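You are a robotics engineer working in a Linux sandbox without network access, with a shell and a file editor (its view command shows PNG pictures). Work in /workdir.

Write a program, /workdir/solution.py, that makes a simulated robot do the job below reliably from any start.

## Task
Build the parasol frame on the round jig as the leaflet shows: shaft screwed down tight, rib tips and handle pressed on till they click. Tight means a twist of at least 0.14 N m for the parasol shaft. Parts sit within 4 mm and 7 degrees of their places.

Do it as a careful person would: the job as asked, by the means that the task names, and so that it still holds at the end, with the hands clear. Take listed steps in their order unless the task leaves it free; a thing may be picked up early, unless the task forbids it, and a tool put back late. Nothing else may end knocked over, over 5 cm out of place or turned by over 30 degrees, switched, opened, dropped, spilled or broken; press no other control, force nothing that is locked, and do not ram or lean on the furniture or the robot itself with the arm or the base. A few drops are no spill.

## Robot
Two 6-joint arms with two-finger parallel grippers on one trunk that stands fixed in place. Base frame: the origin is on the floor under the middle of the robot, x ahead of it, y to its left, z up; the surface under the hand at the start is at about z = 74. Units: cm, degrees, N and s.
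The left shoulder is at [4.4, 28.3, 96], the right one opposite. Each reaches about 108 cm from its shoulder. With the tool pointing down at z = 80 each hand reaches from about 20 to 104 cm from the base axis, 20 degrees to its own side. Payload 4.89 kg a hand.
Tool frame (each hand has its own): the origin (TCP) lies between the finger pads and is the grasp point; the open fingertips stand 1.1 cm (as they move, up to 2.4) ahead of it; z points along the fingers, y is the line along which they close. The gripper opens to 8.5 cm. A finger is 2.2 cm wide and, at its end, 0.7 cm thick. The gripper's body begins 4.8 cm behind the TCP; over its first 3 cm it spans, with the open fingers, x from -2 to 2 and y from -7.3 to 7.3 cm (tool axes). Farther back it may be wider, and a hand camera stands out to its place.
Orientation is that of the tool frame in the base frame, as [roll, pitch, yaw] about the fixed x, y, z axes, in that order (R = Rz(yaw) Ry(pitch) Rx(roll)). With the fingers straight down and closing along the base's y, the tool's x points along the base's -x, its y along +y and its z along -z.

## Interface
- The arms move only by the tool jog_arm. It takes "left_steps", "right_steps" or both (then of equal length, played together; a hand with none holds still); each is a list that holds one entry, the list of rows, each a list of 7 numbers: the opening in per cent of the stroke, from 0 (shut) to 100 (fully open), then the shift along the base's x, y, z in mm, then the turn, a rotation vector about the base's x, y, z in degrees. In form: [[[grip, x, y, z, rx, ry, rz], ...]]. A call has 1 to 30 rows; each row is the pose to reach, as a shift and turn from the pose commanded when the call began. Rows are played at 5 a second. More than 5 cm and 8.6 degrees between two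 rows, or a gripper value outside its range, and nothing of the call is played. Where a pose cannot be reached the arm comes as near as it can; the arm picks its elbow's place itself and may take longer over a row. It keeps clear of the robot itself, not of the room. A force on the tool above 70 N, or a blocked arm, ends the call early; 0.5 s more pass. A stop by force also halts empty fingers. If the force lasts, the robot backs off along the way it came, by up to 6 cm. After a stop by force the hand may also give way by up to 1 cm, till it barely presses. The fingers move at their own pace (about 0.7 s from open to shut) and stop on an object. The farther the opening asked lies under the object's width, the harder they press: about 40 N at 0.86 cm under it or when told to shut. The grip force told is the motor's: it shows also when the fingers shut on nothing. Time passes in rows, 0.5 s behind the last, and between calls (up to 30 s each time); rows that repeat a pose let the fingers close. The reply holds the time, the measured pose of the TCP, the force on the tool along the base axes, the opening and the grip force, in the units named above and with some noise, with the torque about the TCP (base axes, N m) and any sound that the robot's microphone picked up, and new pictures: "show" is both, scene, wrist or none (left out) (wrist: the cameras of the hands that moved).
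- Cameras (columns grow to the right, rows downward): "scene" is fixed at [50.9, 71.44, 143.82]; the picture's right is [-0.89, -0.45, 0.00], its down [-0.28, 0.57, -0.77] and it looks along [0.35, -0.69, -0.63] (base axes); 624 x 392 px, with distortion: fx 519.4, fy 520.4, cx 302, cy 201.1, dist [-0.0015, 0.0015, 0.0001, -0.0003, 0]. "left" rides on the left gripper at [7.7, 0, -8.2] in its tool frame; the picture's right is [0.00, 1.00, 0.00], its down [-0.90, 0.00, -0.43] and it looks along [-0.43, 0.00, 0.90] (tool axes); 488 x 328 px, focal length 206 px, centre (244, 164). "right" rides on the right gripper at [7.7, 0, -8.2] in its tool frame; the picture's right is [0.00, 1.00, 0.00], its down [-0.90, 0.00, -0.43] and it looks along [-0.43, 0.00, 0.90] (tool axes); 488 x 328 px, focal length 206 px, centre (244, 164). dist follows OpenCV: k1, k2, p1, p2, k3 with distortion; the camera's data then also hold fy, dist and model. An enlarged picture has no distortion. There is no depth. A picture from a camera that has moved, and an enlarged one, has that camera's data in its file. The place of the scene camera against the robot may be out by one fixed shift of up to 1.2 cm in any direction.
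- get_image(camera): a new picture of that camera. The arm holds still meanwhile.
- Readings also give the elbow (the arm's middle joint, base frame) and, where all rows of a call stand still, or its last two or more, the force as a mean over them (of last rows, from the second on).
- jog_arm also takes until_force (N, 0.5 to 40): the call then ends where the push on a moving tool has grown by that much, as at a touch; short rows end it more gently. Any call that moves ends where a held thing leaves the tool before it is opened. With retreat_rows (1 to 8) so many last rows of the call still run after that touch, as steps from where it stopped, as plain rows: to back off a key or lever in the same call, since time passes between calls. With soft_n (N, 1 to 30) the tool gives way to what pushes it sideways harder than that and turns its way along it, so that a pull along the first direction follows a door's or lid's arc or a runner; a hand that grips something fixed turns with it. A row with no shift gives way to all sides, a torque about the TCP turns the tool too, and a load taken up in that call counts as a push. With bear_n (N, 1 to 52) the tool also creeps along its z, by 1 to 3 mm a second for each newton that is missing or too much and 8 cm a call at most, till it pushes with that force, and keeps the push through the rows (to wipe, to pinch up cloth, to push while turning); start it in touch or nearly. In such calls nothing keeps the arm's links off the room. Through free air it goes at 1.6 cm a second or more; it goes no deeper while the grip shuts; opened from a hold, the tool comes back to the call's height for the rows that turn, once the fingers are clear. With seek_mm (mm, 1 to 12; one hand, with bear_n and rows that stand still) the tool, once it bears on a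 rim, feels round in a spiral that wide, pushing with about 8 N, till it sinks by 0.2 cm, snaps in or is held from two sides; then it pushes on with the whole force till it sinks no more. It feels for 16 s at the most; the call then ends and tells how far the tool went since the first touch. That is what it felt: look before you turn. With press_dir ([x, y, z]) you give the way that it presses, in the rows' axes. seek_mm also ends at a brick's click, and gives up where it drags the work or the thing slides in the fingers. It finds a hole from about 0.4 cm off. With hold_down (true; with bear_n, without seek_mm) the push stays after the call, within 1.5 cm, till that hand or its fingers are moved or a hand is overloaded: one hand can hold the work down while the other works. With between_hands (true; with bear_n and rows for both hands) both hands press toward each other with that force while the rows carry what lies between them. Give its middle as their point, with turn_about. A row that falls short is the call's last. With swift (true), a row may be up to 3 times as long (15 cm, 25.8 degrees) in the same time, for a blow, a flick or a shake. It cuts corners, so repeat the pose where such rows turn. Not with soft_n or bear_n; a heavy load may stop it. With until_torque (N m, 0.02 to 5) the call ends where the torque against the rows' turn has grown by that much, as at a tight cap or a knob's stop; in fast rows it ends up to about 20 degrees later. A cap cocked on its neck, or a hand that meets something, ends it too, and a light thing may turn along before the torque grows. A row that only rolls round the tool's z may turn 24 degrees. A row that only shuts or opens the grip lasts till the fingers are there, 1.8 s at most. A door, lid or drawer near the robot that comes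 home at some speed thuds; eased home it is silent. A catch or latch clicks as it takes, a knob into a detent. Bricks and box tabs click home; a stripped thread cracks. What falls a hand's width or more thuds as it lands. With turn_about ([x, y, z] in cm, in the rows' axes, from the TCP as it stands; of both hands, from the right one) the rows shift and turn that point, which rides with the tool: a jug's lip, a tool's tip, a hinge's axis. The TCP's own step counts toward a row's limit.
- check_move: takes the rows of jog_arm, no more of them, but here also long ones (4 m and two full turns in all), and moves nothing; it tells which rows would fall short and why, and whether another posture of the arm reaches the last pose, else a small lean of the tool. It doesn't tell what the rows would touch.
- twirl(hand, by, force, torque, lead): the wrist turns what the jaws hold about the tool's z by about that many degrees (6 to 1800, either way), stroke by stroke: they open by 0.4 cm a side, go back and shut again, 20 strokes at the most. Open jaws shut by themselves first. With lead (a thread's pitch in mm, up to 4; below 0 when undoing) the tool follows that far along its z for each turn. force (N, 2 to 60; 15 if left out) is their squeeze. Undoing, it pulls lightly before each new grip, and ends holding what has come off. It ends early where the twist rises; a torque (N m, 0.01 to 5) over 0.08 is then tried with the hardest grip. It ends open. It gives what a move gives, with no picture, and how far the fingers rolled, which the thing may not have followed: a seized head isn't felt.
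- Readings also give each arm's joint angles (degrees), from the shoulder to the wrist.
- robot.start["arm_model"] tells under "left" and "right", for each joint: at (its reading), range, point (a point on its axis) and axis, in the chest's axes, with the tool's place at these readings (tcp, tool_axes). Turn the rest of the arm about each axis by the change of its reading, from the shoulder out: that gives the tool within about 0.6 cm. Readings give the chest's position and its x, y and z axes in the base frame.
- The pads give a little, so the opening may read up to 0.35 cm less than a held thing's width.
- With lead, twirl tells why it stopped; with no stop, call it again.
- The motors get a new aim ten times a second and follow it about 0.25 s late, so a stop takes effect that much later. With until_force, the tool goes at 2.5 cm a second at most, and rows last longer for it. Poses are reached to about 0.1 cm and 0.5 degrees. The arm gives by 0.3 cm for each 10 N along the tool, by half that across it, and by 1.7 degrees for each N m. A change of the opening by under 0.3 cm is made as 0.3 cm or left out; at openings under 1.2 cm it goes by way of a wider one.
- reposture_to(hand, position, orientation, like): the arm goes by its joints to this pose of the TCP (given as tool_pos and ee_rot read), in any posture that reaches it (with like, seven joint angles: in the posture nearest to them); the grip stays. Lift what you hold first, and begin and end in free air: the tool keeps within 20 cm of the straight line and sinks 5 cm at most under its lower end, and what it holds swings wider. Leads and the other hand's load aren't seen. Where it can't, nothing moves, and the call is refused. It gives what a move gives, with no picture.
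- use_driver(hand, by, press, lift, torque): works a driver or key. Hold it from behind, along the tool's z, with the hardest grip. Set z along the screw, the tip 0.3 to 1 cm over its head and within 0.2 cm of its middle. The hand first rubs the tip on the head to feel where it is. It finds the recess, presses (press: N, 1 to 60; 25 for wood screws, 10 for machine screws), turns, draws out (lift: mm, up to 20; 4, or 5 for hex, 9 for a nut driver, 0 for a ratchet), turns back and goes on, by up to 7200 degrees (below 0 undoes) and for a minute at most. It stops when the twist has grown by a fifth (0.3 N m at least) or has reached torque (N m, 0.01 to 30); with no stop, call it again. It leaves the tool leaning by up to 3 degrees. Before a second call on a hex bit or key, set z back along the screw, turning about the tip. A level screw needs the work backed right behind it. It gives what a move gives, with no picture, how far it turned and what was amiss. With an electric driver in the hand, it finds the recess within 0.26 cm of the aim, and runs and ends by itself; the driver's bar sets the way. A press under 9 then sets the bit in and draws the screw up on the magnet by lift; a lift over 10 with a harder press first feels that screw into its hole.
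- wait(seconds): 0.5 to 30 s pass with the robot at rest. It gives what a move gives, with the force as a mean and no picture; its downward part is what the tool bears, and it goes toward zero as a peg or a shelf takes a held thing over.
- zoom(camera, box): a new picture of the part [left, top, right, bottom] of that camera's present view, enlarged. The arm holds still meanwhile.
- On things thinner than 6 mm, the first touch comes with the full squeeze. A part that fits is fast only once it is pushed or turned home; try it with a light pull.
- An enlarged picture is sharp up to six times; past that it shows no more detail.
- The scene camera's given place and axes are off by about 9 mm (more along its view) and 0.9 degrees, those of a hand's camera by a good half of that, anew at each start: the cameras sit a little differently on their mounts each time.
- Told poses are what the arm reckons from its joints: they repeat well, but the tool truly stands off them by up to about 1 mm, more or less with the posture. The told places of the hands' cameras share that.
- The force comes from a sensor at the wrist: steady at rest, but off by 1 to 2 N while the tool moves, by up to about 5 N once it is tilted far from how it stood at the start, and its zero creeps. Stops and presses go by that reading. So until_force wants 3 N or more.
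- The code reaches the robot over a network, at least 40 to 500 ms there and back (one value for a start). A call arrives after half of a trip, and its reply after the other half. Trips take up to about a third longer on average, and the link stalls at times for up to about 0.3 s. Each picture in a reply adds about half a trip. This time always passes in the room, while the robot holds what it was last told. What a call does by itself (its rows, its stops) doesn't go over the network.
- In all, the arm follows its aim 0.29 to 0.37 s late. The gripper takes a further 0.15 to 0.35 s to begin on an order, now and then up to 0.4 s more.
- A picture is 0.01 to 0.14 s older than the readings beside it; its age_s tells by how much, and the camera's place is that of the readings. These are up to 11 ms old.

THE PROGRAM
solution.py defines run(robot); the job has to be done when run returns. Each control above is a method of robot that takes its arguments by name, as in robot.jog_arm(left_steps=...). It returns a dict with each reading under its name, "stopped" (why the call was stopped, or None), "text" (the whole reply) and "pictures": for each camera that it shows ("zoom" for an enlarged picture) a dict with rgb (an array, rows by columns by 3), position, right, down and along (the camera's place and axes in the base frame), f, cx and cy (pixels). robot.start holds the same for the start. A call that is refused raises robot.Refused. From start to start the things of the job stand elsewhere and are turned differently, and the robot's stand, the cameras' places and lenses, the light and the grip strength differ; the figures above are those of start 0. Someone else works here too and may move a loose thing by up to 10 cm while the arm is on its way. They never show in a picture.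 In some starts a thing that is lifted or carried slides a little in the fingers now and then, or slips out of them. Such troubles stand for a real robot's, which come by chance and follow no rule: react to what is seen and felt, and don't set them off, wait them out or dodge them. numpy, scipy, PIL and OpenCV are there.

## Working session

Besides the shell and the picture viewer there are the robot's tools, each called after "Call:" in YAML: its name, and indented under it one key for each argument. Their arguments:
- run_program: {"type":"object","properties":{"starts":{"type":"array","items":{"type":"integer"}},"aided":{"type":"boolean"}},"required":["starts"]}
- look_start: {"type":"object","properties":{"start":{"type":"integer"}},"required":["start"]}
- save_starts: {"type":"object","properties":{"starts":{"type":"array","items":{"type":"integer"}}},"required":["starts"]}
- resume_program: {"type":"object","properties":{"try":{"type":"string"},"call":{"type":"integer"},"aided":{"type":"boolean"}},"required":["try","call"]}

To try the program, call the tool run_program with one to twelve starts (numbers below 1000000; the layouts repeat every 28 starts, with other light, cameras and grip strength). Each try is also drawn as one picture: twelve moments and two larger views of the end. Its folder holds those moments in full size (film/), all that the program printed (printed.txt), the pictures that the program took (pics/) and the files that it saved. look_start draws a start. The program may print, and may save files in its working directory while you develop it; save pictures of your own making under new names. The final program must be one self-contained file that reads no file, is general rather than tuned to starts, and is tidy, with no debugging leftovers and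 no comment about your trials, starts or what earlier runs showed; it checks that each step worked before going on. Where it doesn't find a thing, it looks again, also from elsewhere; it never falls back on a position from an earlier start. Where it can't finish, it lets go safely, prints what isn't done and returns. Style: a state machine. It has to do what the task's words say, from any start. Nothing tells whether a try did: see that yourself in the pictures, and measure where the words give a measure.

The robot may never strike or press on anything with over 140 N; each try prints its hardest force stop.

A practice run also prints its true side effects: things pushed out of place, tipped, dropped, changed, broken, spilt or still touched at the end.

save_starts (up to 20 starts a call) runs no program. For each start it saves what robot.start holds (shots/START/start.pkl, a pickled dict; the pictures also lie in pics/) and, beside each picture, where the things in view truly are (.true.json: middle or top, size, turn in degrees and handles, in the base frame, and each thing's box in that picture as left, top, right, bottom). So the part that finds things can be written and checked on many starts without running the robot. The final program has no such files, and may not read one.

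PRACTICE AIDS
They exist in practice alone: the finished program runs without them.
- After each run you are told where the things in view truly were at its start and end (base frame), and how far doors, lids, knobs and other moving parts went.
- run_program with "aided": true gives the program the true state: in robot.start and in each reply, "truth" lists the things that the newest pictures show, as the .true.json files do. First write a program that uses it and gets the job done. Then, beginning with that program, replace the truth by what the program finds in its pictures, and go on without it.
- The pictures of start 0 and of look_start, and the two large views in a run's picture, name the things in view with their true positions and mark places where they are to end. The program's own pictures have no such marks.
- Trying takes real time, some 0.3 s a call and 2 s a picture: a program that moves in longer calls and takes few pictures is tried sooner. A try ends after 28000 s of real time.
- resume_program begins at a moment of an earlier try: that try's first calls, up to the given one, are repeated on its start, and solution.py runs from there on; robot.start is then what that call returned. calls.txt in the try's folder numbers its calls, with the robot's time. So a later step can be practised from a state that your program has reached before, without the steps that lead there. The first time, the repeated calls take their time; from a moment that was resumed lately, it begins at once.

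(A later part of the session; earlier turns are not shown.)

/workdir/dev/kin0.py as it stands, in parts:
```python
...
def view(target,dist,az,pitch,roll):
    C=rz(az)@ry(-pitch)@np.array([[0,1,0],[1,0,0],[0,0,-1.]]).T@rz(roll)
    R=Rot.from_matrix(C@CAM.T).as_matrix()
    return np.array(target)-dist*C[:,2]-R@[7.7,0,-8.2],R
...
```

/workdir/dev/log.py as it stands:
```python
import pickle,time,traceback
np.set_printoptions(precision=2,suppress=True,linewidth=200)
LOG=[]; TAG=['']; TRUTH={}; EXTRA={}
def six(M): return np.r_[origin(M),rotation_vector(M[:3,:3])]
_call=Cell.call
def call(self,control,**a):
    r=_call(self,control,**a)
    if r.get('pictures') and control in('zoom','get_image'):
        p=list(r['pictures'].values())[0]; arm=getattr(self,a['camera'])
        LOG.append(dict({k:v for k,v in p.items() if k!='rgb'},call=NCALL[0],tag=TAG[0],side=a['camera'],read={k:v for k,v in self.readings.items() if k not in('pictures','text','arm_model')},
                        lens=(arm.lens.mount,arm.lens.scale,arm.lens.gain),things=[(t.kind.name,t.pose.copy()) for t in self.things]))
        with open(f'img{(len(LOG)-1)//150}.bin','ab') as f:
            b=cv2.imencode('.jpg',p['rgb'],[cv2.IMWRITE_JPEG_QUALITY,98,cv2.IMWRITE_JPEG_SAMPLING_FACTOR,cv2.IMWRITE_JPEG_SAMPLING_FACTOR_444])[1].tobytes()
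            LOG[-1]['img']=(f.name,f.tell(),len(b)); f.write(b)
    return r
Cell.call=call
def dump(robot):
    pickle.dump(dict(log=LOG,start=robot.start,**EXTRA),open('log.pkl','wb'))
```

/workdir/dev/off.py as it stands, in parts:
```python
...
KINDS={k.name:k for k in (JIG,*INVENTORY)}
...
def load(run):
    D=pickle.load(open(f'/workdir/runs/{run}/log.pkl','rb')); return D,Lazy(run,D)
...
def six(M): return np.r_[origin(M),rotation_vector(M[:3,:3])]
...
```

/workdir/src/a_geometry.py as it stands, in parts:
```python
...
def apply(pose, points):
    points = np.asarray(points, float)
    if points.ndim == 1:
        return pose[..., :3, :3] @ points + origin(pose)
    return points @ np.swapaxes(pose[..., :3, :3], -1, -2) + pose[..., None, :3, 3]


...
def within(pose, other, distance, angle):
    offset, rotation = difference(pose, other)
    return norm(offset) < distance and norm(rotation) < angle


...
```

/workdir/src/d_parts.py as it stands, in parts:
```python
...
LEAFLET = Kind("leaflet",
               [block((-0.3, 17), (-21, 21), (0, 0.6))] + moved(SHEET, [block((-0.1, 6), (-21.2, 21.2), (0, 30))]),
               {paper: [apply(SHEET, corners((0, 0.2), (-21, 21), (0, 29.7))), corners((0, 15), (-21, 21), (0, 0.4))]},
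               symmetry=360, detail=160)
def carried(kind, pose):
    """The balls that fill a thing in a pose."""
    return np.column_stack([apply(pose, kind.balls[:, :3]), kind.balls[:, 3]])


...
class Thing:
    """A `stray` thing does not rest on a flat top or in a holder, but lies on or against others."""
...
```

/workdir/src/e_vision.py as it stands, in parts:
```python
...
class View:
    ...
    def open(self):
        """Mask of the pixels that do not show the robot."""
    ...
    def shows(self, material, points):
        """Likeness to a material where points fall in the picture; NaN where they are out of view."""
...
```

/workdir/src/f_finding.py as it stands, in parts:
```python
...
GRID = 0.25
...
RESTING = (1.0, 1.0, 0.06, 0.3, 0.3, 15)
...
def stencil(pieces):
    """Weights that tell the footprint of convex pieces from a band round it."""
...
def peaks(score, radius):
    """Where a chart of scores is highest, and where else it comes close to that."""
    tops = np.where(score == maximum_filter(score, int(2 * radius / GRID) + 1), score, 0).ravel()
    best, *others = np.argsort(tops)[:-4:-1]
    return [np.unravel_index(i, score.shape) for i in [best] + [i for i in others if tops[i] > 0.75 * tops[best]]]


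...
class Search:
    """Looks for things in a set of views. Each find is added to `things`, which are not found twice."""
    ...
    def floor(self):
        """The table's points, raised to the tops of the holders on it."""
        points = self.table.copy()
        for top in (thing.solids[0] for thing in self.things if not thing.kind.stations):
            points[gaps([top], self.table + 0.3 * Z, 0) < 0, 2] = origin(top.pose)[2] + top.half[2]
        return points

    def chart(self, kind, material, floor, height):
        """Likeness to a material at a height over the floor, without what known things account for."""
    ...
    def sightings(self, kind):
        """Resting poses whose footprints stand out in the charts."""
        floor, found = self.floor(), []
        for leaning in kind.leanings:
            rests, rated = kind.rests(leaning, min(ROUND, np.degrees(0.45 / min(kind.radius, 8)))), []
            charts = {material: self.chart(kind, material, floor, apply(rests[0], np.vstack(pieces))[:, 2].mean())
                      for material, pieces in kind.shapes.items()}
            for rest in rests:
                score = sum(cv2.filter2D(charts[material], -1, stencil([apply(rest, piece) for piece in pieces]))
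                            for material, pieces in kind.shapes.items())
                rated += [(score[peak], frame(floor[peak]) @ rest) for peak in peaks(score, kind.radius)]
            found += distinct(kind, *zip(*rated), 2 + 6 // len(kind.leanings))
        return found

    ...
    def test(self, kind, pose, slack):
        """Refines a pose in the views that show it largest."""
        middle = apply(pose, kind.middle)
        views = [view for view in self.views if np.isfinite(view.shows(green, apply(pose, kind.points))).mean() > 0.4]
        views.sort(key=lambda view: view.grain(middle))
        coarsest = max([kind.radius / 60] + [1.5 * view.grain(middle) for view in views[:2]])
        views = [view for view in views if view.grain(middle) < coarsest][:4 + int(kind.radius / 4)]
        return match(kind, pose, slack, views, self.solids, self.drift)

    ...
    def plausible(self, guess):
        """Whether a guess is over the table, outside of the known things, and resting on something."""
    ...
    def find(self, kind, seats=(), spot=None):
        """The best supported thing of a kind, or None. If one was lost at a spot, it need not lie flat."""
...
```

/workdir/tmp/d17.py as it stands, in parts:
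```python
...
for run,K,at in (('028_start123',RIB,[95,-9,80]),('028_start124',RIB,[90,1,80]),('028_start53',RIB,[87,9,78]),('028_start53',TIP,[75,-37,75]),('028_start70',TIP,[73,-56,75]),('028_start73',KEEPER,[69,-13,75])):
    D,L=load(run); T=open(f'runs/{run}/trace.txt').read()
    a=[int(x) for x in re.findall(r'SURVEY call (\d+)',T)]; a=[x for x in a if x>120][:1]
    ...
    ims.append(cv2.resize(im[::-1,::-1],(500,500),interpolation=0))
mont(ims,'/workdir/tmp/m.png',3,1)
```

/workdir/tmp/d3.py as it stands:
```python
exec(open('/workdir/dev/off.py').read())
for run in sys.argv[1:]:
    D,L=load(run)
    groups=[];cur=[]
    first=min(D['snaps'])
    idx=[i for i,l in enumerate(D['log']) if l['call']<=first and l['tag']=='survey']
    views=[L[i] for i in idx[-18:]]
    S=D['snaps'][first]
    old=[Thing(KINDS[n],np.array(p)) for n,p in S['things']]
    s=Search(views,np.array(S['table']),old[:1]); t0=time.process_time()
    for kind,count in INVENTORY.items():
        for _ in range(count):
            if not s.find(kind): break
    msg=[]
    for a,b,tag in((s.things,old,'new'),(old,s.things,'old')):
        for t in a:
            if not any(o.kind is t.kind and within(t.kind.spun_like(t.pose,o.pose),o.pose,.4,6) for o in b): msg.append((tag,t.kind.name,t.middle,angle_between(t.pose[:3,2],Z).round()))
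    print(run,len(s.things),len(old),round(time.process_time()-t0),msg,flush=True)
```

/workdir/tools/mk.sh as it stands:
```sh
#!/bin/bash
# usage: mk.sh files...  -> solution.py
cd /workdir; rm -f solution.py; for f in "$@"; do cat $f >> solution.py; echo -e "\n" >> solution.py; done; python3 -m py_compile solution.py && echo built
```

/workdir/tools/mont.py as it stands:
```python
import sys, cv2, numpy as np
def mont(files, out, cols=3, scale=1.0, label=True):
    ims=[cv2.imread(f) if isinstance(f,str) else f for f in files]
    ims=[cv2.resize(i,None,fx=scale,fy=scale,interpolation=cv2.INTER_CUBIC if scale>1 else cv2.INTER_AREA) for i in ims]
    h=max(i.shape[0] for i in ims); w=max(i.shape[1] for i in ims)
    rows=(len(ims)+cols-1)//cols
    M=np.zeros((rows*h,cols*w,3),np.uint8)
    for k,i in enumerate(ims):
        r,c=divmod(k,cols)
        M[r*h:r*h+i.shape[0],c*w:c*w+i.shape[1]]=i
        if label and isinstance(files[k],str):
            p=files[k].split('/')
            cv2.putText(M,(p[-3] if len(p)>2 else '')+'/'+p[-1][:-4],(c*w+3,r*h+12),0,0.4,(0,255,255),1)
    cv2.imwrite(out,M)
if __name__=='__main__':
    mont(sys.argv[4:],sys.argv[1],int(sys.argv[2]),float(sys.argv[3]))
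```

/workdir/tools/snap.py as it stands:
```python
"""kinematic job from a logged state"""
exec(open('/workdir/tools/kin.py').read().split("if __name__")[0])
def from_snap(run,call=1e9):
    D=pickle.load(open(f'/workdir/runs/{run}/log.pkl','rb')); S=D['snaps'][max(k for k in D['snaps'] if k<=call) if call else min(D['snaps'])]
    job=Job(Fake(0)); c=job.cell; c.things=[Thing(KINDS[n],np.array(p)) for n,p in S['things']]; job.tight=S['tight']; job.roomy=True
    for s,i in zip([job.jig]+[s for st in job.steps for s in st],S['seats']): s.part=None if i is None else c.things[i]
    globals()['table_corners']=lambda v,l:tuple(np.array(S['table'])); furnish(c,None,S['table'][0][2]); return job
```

```bash
cd /workdir && cat > tmp/d19.py <<'EOF'
exec(open('/workdir/dev/off.py').read())
for run in sys.argv[1:]:
    D,L=load(run); first=min(D['snaps'])
    idx=[i for i,l in enumerate(D['log']) if l['call']<=first and l['tag']=='survey']
    views=[L[i] for i in idx[-18:]]; S=D['snaps'][first]
    old=[Thing(KINDS[n],np.array(p)) for n,p in S['things']]
    s=Search(views,np.array(S['table']),old[:1]); print(run,S['table'],len(idx))
    for p in s.sightings(LEAFLET)[:3]+[old[1].pose]:
        g=s.test(LEAFLET,p,RESTING); B=carried(LEAFLET,g.pose); print('  ',round(g.support,2),round(g.seen,1),six(g.pose),s.plausible(g),(B[:,0]<S['table'][1][0]-1.2).mean().round(2))
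EOF
export OMP_NUM_THREADS=1; timeout 570 python3 tmp/d19.py 028_start123 028_start125 028_start124; grep -c "found leaflet None" runs/02[78]*/trace.txt | grep -v ":0"
```

```text
028_start123 [[66.5, -74.0, 73.9331399868443], [124.5, 45.5, 73.9331399868443]] 36
   0.22 1.3 [123.67  15.71  73.95  -0.03   0.02 -84.95] False 0.47
   0.16 1.4 [124.65   3.8   73.94  -0.02   0.03  94.04] False 0.48
   0.3 2.5 [126.8  -27.14  73.96  -0.1    0.08  90.72] False 0.42
   0.89 1.9 [104.24  -6.61  74.2   -0.13   0.1    4.31] True 1.0
028_start125 [[66.5, -59.0, 74.00649239455426], [125.0, 61.0, 74.00649239455426]] 36
   0.09 0.5 [72.25 53.25 74.01 -0.   -0.   85.71] False 1.0
   0.04 0.4 [ 72.42  68.3   74.     0.01  -0.01 -79.95] True 1.0
   0.25 1.5 [124.8   -8.6   74.02   0.09   0.06  90.77] False 0.48
   0.91 0.3 [103.49  11.86  74.12  -0.04  -0.01   2.33] True 1.0
028_start124 [[61.5, -64.0, 73.97136006942985], [119.5, 56.0, 73.97136006942985]] 18
   0.75 2.2 [97.69 -9.86 74.02 -0.01 -0.08 -1.22] True 1.0
   0.36 2.5 [112.83 -10.41  74.02   0.12  -0.05 178.96] True 1.0
   0.15 1.9 [107.3  -36.61  73.97   0.02  -0.01  60.43] False 0.69
   0.76 1.6 [97.81 -9.89 74.07 -0.   -0.09 -1.29] True 1.0
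runs/027_start112/trace.txt:1
runs/027_start115/trace.txt:2
runs/027_start117/trace.txt:1
runs/027_start118/trace.txt:1
runs/027_start120/trace.txt:2
runs/027_start122/trace.txt:1
runs/027_start74/trace.txt:1
runs/028_start123/trace.txt:2
runs/028_start124/trace.txt:2
runs/028_start125/trace.txt:2
runs/028_start52/trace.txt:1
runs/028_start53/trace.txt:1
runs/028_start70/trace.txt:1
runs/028_start73/trace.txt:1
runs/028_start75/trace.txt:3
runs/028_start79/trace.txt:1
```

```bash
cd /workdir && cat > tmp/d19.py <<'EOF'
exec(open('/workdir/dev/off.py').read())
import re
ims=[]
for run in sys.argv[1:]:
    D,L=load(run); T=open(f'runs/{run}/trace.txt').read(); out=[]
    for a,b in re.findall(r'SURVEY call (\d+).*\n(?: .*\n)*[A-Z_]+ call (\d+)',T)[:4]:
        views=[L[j] for j,x in enumerate(D['log']) if int(a)<x['call']<=int(b)]; S=D['snaps'][min([k for k in D['snaps'] if k>=int(b)])]
        old=[Thing(KINDS[n],np.array(p)) for n,p in S['things']]; lf=next(t for t in old if t.kind is LEAFLET)
        s=Search(views,np.array(S['table']),old[:1]); P=s.sightings(LEAFLET); near=[i for i,p in enumerate(P) if within(p,lf.pose,9,25)]
        g=s.test(LEAFLET,lf.pose,RESTING); t=s.find(LEAFLET)
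        out.append(('ok' if t and within(t.pose,lf.pose,4,8) else 'WRONG' if t else 'NONE')+' %s %.2f %.1f'%(near,g.support,g.seen))
        if not t: ims.append(cv2.cvtColor((255*s.chart(LEAFLET,paper,s.floor(),3)[::-1,::-1]).astype('u1'),cv2.COLOR_GRAY2BGR)[:225,:470])
    print(run,' | '.join(out),flush=True)
if ims: mont(ims[:12],'/workdir/tmp/m.png',3,1)
EOF
export OMP_NUM_THREADS=1; timeout 570 python3 tmp/d19.py $(ls runs | grep "^028")
```

```text
028_start123 ok [0, 5] 0.79 3.2 | NONE [] 0.89 1.9 | NONE [4] 0.94 0.6
028_start124 ok [0, 6] 0.76 1.6 | ok [2, 6] 0.69 0.8 | ok [3, 5] 0.83 2.3 | NONE [] 0.76 2.6
028_start125 ok [1] 0.71 3.3 | NONE [4] 0.91 0.3 | ok [1, 2, 4] 0.79 0.7 | NONE [] 0.87 0.7
028_start52 NONE [] 0.68 1.1 | ok [6, 7] 0.87 0.7 | ok [6] 0.70 0.9
028_start53 ok [1, 7] 0.72 2.5 | ok [5] 0.85 1.4 | NONE [] 0.88 1.6 | ok [4, 6] 0.80 1.9
028_start70 ok [0] 0.68 2.9 | ok [1] 0.76 1.0 | NONE [1, 3] 0.84 0.2
028_start71 ok [2, 6] 0.90 1.2 | ok [3] 0.85 2.1 | ok [3, 7] 0.74 1.8
028_start72 ok [1] 0.68 1.6 | ok [3, 6] 0.84 2.3 | ok [5] 0.88 0.7
028_start73 ok [0, 6] 0.77 2.3 | ok [5] 0.86 1.3 | NONE [] 0.81 1.2
028_start75 ok [3, 6] 0.77 1.5 | NONE [5] 0.79 2.1 | NONE [] 0.78 1.3 | ok [2] 0.85 3.3
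028_start76 ok [3, 4] 0.64 2.5 | ok [5] 0.89 0.8 | ok [0, 4] 0.74 0.8
028_start79 ok [0] 0.77 1.9 | ok [4, 7] 0.75 1.1 | ok [7] 0.86 1.9 | NONE [] 0.76 1.0
```

View /workdir/tmp/m.png

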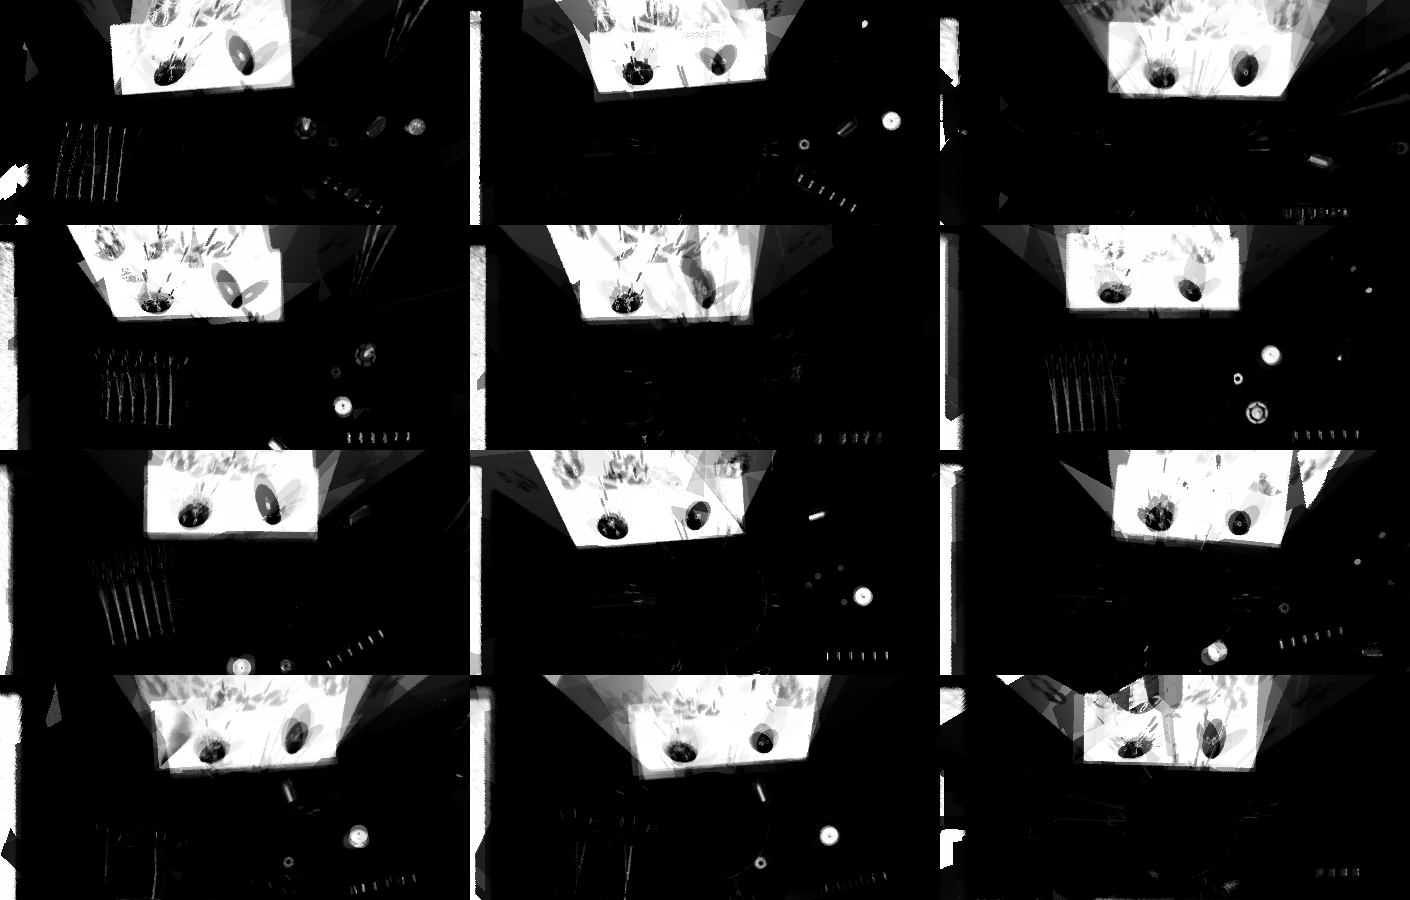

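```bash
cd /workdir && tools/e <<'EOF'
sub('f_', '''                score = sum(cv2.filter2D(charts[material], -1, stencil([apply(rest, piece) for piece in pieces]))
                            for material, pieces in kind.shapes.items())
''', '''                score = sum(cv2.filter2D(charts[material], -1, stencil([apply(rest, piece) for piece in pieces]),
                                         borderType=cv2.BORDER_CONSTANT) for material, pieces in kind.shapes.items())
''', '''        views = [view for view in self.views if np.isfinite(view.shows(green, apply(pose, kind.points))).mean() > 0.4]
''', '''        points, share = apply(pose, kind.points), min(0.4, 6 / kind.radius)
        views = [view for view in self.views if np.isfinite(view.shows(green, points)).mean() > share]
''')
EOF
export OMP_NUM_THREADS=1; (timeout 570 python3 tmp/d3.py $(ls runs | grep "^02[78]") > tmp/k1.txt 2>&1 &);  timeout 570 python3 tmp/d19.py $(ls runs | grep "^02[78]"); sleep 120; cat tmp/k1.txt
```

```text
027_start112 NONE [0, 2, 4] 0.62 1.3 | NONE [5] 0.79 0.6
027_start113 NONE [] 0.84 1.0 | NONE [0, 3, 4] 0.82 1.1 | NONE [0, 2, 3, 5] 0.76 1.3
027_start114 NONE [0, 2, 4, 6] 0.76 1.8 | NONE [0, 2, 3, 6] 0.81 0.7 | ok [0, 2, 4, 6] 0.77 1.1 | NONE [3] 0.80 1.2
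027_start115 NONE [0, 2, 6] 0.65 1.4 | NONE [0, 2, 4, 5] 0.71 0.8 | ok [0, 2, 4, 6, 7] 0.76 0.8 | NONE [0, 2, 3, 5] 0.74 1.2
027_start116 ok [0, 6] 0.74 2.5 | NONE [0] 0.79 1.0
027_start117 ok [0, 2, 3, 7] 0.79 1.4 | ok [0, 2, 4, 6] 0.81 1.6 | ok [0, 2, 4] 0.75 1.1
027_start118 ok [0, 2, 3, 5] 0.81 1.4 | NONE [0, 5, 7] 0.82 1.0 | NONE [2, 5] 0.86 0.8 | NONE [0, 2, 4, 6] 0.83 1.1
027_start119 NONE [0, 4] 0.79 1.6 | NONE [2, 7] 0.89 1.0 | NONE [0, 3] 0.76 0.6
027_start120 NONE [0, 2] 0.75 1.6 | NONE [0, 2, 5, 6] 0.88 1.1 | NONE [0, 2, 3, 6] 0.81 1.6 | NONE [0, 2, 5] 0.79 0.9
027_start121 NONE [0, 2] 0.68 1.5 | ok [0, 3, 5, 6, 7] 0.82 1.4 | ok [0, 4, 5, 7] 0.75 1.2
027_start122 NONE [0, 1] 0.77 2.0 | NONE [0, 2, 4, 7] 0.74 1.5 | ok [0, 3, 6] 0.93 2.1 | NONE [0, 4] 0.81 1.3
027_start74 NONE [5] 0.71 2.1 | NONE [0, 4, 6] 0.88 0.8
028_start123 ok [0, 2, 3] 0.84 1.9 | ok [0, 2, 5, 6] 0.93 1.8 | NONE [0, 3, 6] 0.86 0.8
028_start124 NONE [] 0.77 1.7 | NONE [7] 0.66 0.8 | NONE [] 0.84 0.7 | NONE [5] 0.79 1.0
028_start125 ok [0, 2, 5] 0.77 2.7 | NONE [0, 4] 0.79 0.8 | ok [0, 3, 6] 0.79 1.7 | NONE [] 0.75 0.6
028_start52 ok [0, 2, 4, 5] 0.75 2.1 | ok [0, 2, 5] 0.85 1.2 | NONE [0, 2, 4, 6] 0.77 1.9
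028_start53 ok [0, 4, 5, 6] 0.74 2.5 | ok [0, 2, 4, 5, 6] 0.92 1.9 | ok [0, 2, 4, 5, 7] 0.87 0.9 | ok [0, 2, 4, 6] 0.87 1.1
028_start70 NONE [0, 2] 0.73 2.0 | NONE [0, 2, 4, 7] 0.76 1.6 | ok [3] 0.81 1.1
028_start71 NONE [0, 2] 0.88 1.2 | NONE [0, 6, 7] 0.94 1.2 | NONE [0] 0.78 0.7
028_start72 NONE [0, 2, 4, 5] 0.80 1.6 | ok [0, 2, 4, 7] 0.84 2.1 | ok [6] 0.77 1.0
028_start73 NONE [5] 0.73 1.8 | NONE [4] 0.84 1.1 | ok [0, 2, 4, 6] 0.79 0.6
028_start75 NONE [0, 2, 5, 6] 0.71 1.0 | NONE [0] 0.83 1.1 | NONE [0, 2] 0.69 0.9 | NONE [0, 2, 5, 6] 0.90 1.2
028_start76 NONE [0, 2, 5] 0.71 1.2 | ok [0, 2, 4, 6] 0.78 1.8 | ok [0, 2, 5, 6] 0.68 1.0
028_start79 NONE [0, 4] 0.80 1.8 | ok [0, 2, 5, 6] 0.75 1.2 | NONE [0] 0.88 0.9 | WRONG [6] 0.86 0.6
027_start112 21 22 20 [('new', 'rib tip', array([ 68.51, -39.79,  75.28]), np.float64(89.0)), ('new', 'rib tip', array([ 67.96, -27.35,  75.26]), np.float64(91.0)), ('old', 'leaflet', array([106.84,   3.56,  87.17]), np.float64(0.0)), ('old', 'rib tip', array([ 68.59, -39.8 ,  75.26]), np.float64(89.0)), ('old', 'rib tip', array([ 67.86, -27.37,  75.27]), np.float64(89.0))]
027_start113 21 22 19 [('old', 'leaflet', array([106.6 ,  -9.9 ,  87.19]), np.float64(0.0))]
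027_start114 21 22 19 [('old', 'leaflet', array([107.77, -10.56,  87.12]), np.float64(0.0))]
027_start115 21 22 20 [('new', 'crown', array([ 95.27, -43.87,  75.57]), np.float64(0.0)), ('old', 'leaflet', array([106.13,   3.75,  87.14]), np.float64(0.0)), ('old', 'crown', array([ 95.36, -43.21,  76.92]), np.float64(136.0))]
027_start116 22 22 19 []
027_start117 22 22 20 [('new', 'rib tip', array([ 70.29, -34.13,  75.28]), np.float64(89.0)), ('old', 'rib tip', array([ 70.38, -34.13,  75.26]), np.float64(91.0))]
027_start118 22 22 21 [('new', 'rib tip', array([ 72.28, -45.91,  75.28]), np.float64(91.0)), ('new', 'rib tip', array([ 71.7 , -42.87,  75.26]), np.float64(89.0)), ('new', 'rib tip', array([ 72.66, -48.97,  75.27]), np.float64(89.0)), ('old', 'rib tip', array([ 72.19, -45.94,  75.27]), np.float64(91.0)), ('old', 'rib tip', array([ 71.79, -42.85,  75.26]), np.float64(91.0)), ('old', 'rib tip', array([ 72.75, -48.96,  75.26]), np.float64(91.0))]
027_start119 21 22 19 [('old', 'leaflet', array([110.43,   7.01,  87.23]), np.float64(0.0))]
027_start120 21 22 21 [('new', 'rib tip', array([ 72.2 , -44.1 ,  75.33]), np.float64(89.0)), ('old', 'leaflet', array([111.67,  -4.78,  87.22]), np.float64(0.0)), ('old', 'rib tip', array([ 72.14, -44.13,  75.34]), np.float64(89.0))]
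027_start121 21 22 20 [('new', 'rib tip', array([ 73.95, -41.59,  75.36]), np.float64(91.0)), ('old', 'leaflet', array([112.44,   2.87,  87.2 ]), np.float64(0.0)), ('old', 'rib tip', array([ 73.94, -41.45,  75.39]), np.float64(91.0))]
027_start122 21 22 22 [('new', 'crown', array([ 71.76, -57.86,  75.65]), np.float64(0.0)), ('new', 'runner', array([102.19, -48.56,  75.57]), np.float64(0.0)), ('old', 'leaflet', array([112.02,   1.03,  87.17]), np.float64(0.0)), ('old', 'crown', array([ 72.24, -57.73,  76.99]), np.float64(136.0)), ('old', 'runner', array([102.69, -48.98,  75.  ]), np.float64(83.0))]
027_start74 21 22 20 [('new', 'rib tip', array([ 74.16, -29.26,  75.3 ]), np.float64(91.0)), ('old', 'leaflet', array([110.7 ,  -2.49,  87.16]), np.float64(0.0)), ('old', 'rib tip', array([ 74.07, -29.29,  75.26]), np.float64(91.0))]
028_start123 22 22 21 [('new', 'rib tip', array([ 76.69, -42.18,  75.19]), np.float64(91.0)), ('old', 'rib tip', array([ 76.58, -42.09,  75.2 ]), np.float64(89.0))]
028_start124 21 22 20 [('old', 'leaflet', array([105.17, -10.01,  87.17]), np.float64(0.0))]
028_start125 21 22 22 [('old', 'leaflet', array([110.66,  12.07,  87.26]), np.float64(0.0))]
028_start52 22 22 20 []
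028_start53 22 22 21 []
028_start70 21 22 20 [('old', 'leaflet', array([111.14,  -0.16,  87.2 ]), np.float64(0.0))]
```

```bash
cd /workdir && tools/e <<'EOF'
sub('f_', '''                score = sum(cv2.filter2D(charts[material], -1, stencil([apply(rest, piece) for piece in pieces]),
                                         borderType=cv2.BORDER_CONSTANT) for material, pieces in kind.shapes.items())
''', '''                score = sum(cv2.filter2D(charts[material], -1, stencil([apply(rest, piece) for piece in pieces]))
                            for material, pieces in kind.shapes.items())
''', '''    """Where a chart of scores is highest, and where else it comes close to that."""
''', '''    """Where a chart of scores is highest, and where else it comes close to that, away from its border."""
    border = int(np.ceil(0.2 * radius / GRID))
    score = np.pad(score[border:-border, border:-border], border)
''')
EOF
pkill -f d3.py; export OMP_NUM_THREADS=1; (timeout 570 python3 tmp/d19.py $(ls runs | grep "^027") > tmp/k1.txt 2>&1 &);  timeout 570 python3 tmp/d19.py $(ls runs | grep "^028"); sleep 5; cat tmp/k1.txt
```

```text
028_start123 ok [0, 3, 5] 0.84 1.9 | WRONG [] 0.93 1.8 | ok [0] 0.86 0.8
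028_start124 ok [0, 4] 0.77 1.7 | WRONG [0, 5] 0.66 0.8 | ok [1, 3] 0.84 0.7 | NONE [] 0.79 1.0
028_start125 ok [1] 0.77 2.7 | ok [2] 0.79 0.8 | ok [1, 2, 4] 0.79 1.7 | NONE [] 0.75 0.6
028_start52 ok [4, 6, 7] 0.75 2.1 | ok [0, 1, 6] 0.85 1.2 | ok [0, 2] 0.77 1.9
028_start53 ok [0, 3] 0.74 2.5 | ok [0, 6] 0.92 1.9 | ok [7] 0.87 0.9 | ok [0, 2, 4] 0.87 1.1
028_start70 ok [0] 0.73 2.0 | ok [1, 2, 7] 0.76 1.6 | ok [1, 3] 0.81 1.1
028_start71 ok [0, 3] 0.88 1.2 | ok [0] 0.94 1.2 | ok [1, 2, 5] 0.78 0.7
028_start72 ok [0] 0.80 1.6 | ok [1, 4] 0.84 2.1 | ok [3] 0.77 1.0
028_start73 ok [0, 6] 0.73 1.8 | ok [3, 7] 0.84 1.1 | NONE [] 0.79 0.6
028_start75 ok [1, 3] 0.71 1.0 | ok [2] 0.83 1.1 | ok [1] 0.69 0.9 | ok [0] 0.90 1.2
028_start76 ok [1, 2] 0.71 1.2 | ok [3] 0.78 1.8 | ok [0, 3, 7] 0.68 1.0
028_start79 ok [0] 0.80 1.8 | ok [4, 7] 0.75 1.2 | ok [4] 0.88 0.9 | WRONG [] 0.86 0.6
027_start112 NONE [4] 0.62 1.3 | NONE [6] 0.79 0.6
027_start113 ok [0, 2] 0.84 1.0 | ok [1, 5] 0.82 1.1 | ok [0] 0.76 1.3
027_start114 ok [0] 0.76 1.8 | NONE [0] 0.81 0.7 | ok [0] 0.77 1.1 | ok [4] 0.80 1.2
027_start115 ok [1, 3, 4, 6] 0.65 1.4 | NONE [] 0.71 0.8 | ok [1, 4] 0.76 0.8 | ok [1] 0.74 1.2
027_start116 ok [1, 7] 0.74 2.5 | ok [1] 0.79 1.0
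027_start117 ok [5] 0.79 1.4 | ok [0, 7] 0.81 1.6 | ok [0] 0.75 1.1
027_start118 ok [1] 0.81 1.4 | ok [0, 3] 0.82 1.0 | ok [1, 5] 0.86 0.8 | ok [0] 0.83 1.1
027_start119 ok [1, 4, 5] 0.79 1.6 | ok [1] 0.89 1.0 | NONE [1, 4] 0.76 0.6
027_start120 ok [0, 2] 0.75 1.6 | NONE [] 0.88 1.1 | ok [1, 5] 0.81 1.6 | NONE [] 0.79 0.9
027_start121 ok [0, 4] 0.68 1.5 | WRONG [4] 0.82 1.4 | WRONG [0, 3] 0.75 1.2
027_start122 ok [1] 0.77 2.0 | ok [1, 7] 0.74 1.5 | ok [6] 0.93 2.1 | NONE [] 0.81 1.3
027_start74 ok [0, 2, 4] 0.71 2.1 | ok [2] 0.88 0.8
```

```bash
cd /workdir && tools/e <<'EOF'
sub('f_', '''        points, share = apply(pose, kind.points), min(0.4, 6 / kind.radius)
        views = [view for view in self.views if np.isfinite(view.shows(green, points)).mean() > share]
''', '''        views = [view for view in self.views if np.isfinite(view.shows(green, apply(pose, kind.points))).mean() > 0.4]
''')
EOF
export OMP_NUM_THREADS=1; (timeout 570 python3 tmp/d19.py $(ls runs | grep "^027") > tmp/k1.txt 2>&1 &);  timeout 570 python3 tmp/d19.py $(ls runs | grep "^028") > tmp/k2.txt; sleep 5; cat tmp/k1.txt tmp/k2.txt | sed 's/\[[^]]*\] [0-9.]* [0-9.]*//g'
```

```text
027_start112 ok  | ok 
027_start113 ok  | ok  | ok 
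027_start114 ok  | ok  | ok  | ok 
027_start115 ok  | NONE  | ok  | ok 
027_start116 ok  | ok 
027_start117 ok  | ok  | NONE 
027_start118 ok  | ok  | ok  | ok 
027_start119 ok  | ok  | NONE 
027_start120 ok  | NONE  | ok  | NONE 
027_start121 ok  | ok  | ok 
027_start122 ok  | ok  | ok  | NONE 
027_start74 ok  | ok 
028_start123 ok  | NONE  | NONE 
028_start124 ok  | ok  | ok  | NONE 
028_start125 ok  | NONE  | ok  | NONE 
028_start52 ok  | ok  | ok 
028_start53 ok  | ok  | ok  | ok 
028_start70 ok  | ok  | NONE 
028_start71 ok  | ok  | ok 
028_start72 ok  | ok  | ok 
028_start73 ok  | ok  | NONE 
028_start75 ok  | NONE  | ok  | ok 
028_start76 ok  | ok  | ok 
028_start79 ok  | ok  | ok  | NONE 
```

```bash
cd /workdir && export OMP_NUM_THREADS=1; (timeout 400 python3 tools/kin.py all 3 > tmp/k1.txt 2>&1 &); timeout 400 python3 tmp/dj.py 2,3,104,100 ; cat tmp/k1.txt; cp -r src bak/src_13; tools/mk.sh src/*.py dev/log.py dev/j1.py; df -h /workdir | tail -1; du -sh runs
```

```text
built
/dev/vda        252G  6.5G   75G   8% /
5.0G	runsTraceback (most recent call last):
  File "/workdir/tmp/dj.py", line 32, in <module>
    with contextlib.redirect_stdout(o): dry1(job,t)
                                        ~~~~^^^^^^^
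  File "/workdir/tmp/dj.py", line 29, in dry1
    job.orient=lambda:State.PLAN; job.run()
                                  ~~~~~~~^^
  File "/workdir/src/k_job.py", line 53, in run
    state = getattr(self, state.name.lower())()
  File "/workdir/src/k_job.py", line 322, in nudge
    if not push_free(self.cell, self.part):
           ~~~~~~~~~^^^^^^^^^^^^^^^^^^^^^^
  File "/workdir/src/j_handling.py", line 280, in push_free
    return shove(cell, part, [stroke for _, *stroke in sorted(rated, key=itemgetter(0))], NUDGE, 1.5 * TOUCH)
  File "/workdir/src/j_handling.py", line 244, in shove
    plans = [(*plan_shove(arm, thing, point, way, distance), arm) for arm in cell.arms]
               ~~~~~~~~~~^^^^^^^^^^^^^^^^^^^^^^^^^^^^^^^^^^
  File "/workdir/tmp/dj.py", line 9, in plan_shove_
    if np.isfinite(r[0]) and thing.kind is not LEAFLET: LOGS.append(('D' if point[2]>thing.top else 'P')+arm.side[0])
                                                                                     ^^^^^^^^^
AttributeError: 'Thing' object has no attribute 'top'
```

```bash
cd /workdir && sed -i 's/thing.top/thing.heights.max()/' tmp/dj.py && export OMP_NUM_THREADS=1; timeout 400 python3 tmp/dj.py 2,3,104,100 ; cat tmp/k1.txt
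```

```text
2 23 keeper disc jx 82.0 [-1.  6.] lean 0.0 OK DrPlPr 0  cpu 44
3 22 keeper disc jx 82.0 [-7.  3.] lean 0.0 OK PlDlDr 0  cpu 46
104 19 rib tip jx 87.0 [-4.  4.] lean 89.0 OK PlDlDr 0  cpu 28
100 21 handle jx 82.0 [ 7. -1.] lean 180.0 OK Pr 0  cpu 30
The parasol frame is built.
== 3 jig [82.  1.] t=1017 cpu=83 rown:r1 23>20 e63 -6 | rib:l2 10>10 e75 150 | rib:l2 10>10 e34 -30 | rib:l2 10>10 e39 30 | rib:l2 10>10 e39 -90 | rib:l2 0>0 e53 90 | rib:l2 0>0 e54 -150 | disc:r0 0>0 e39 174 | haft:r2 10>10 e45 174 | nner:r0 30>30 e70 174 | ndle:r0 17>70 e81 174 |  tip:r1 1>1 e94 table |  tip:l0 1>27 e41 30 |  tip:r1 1>1 e42 table |  tip:r0 1>27 e38 -30 |  tip:r1 1>1 e42 table |  tip:r0 1>26 e40 90 |  tip:r1 1>1 e42 table |  tip:r0 1>22 e52 -90 |  tip:r1 15>1 e43 table |  tip:r0 1>22 e51 150 |  tip:r1 15>1 e43 table |  tip:r0 1>22 e63 -150
```

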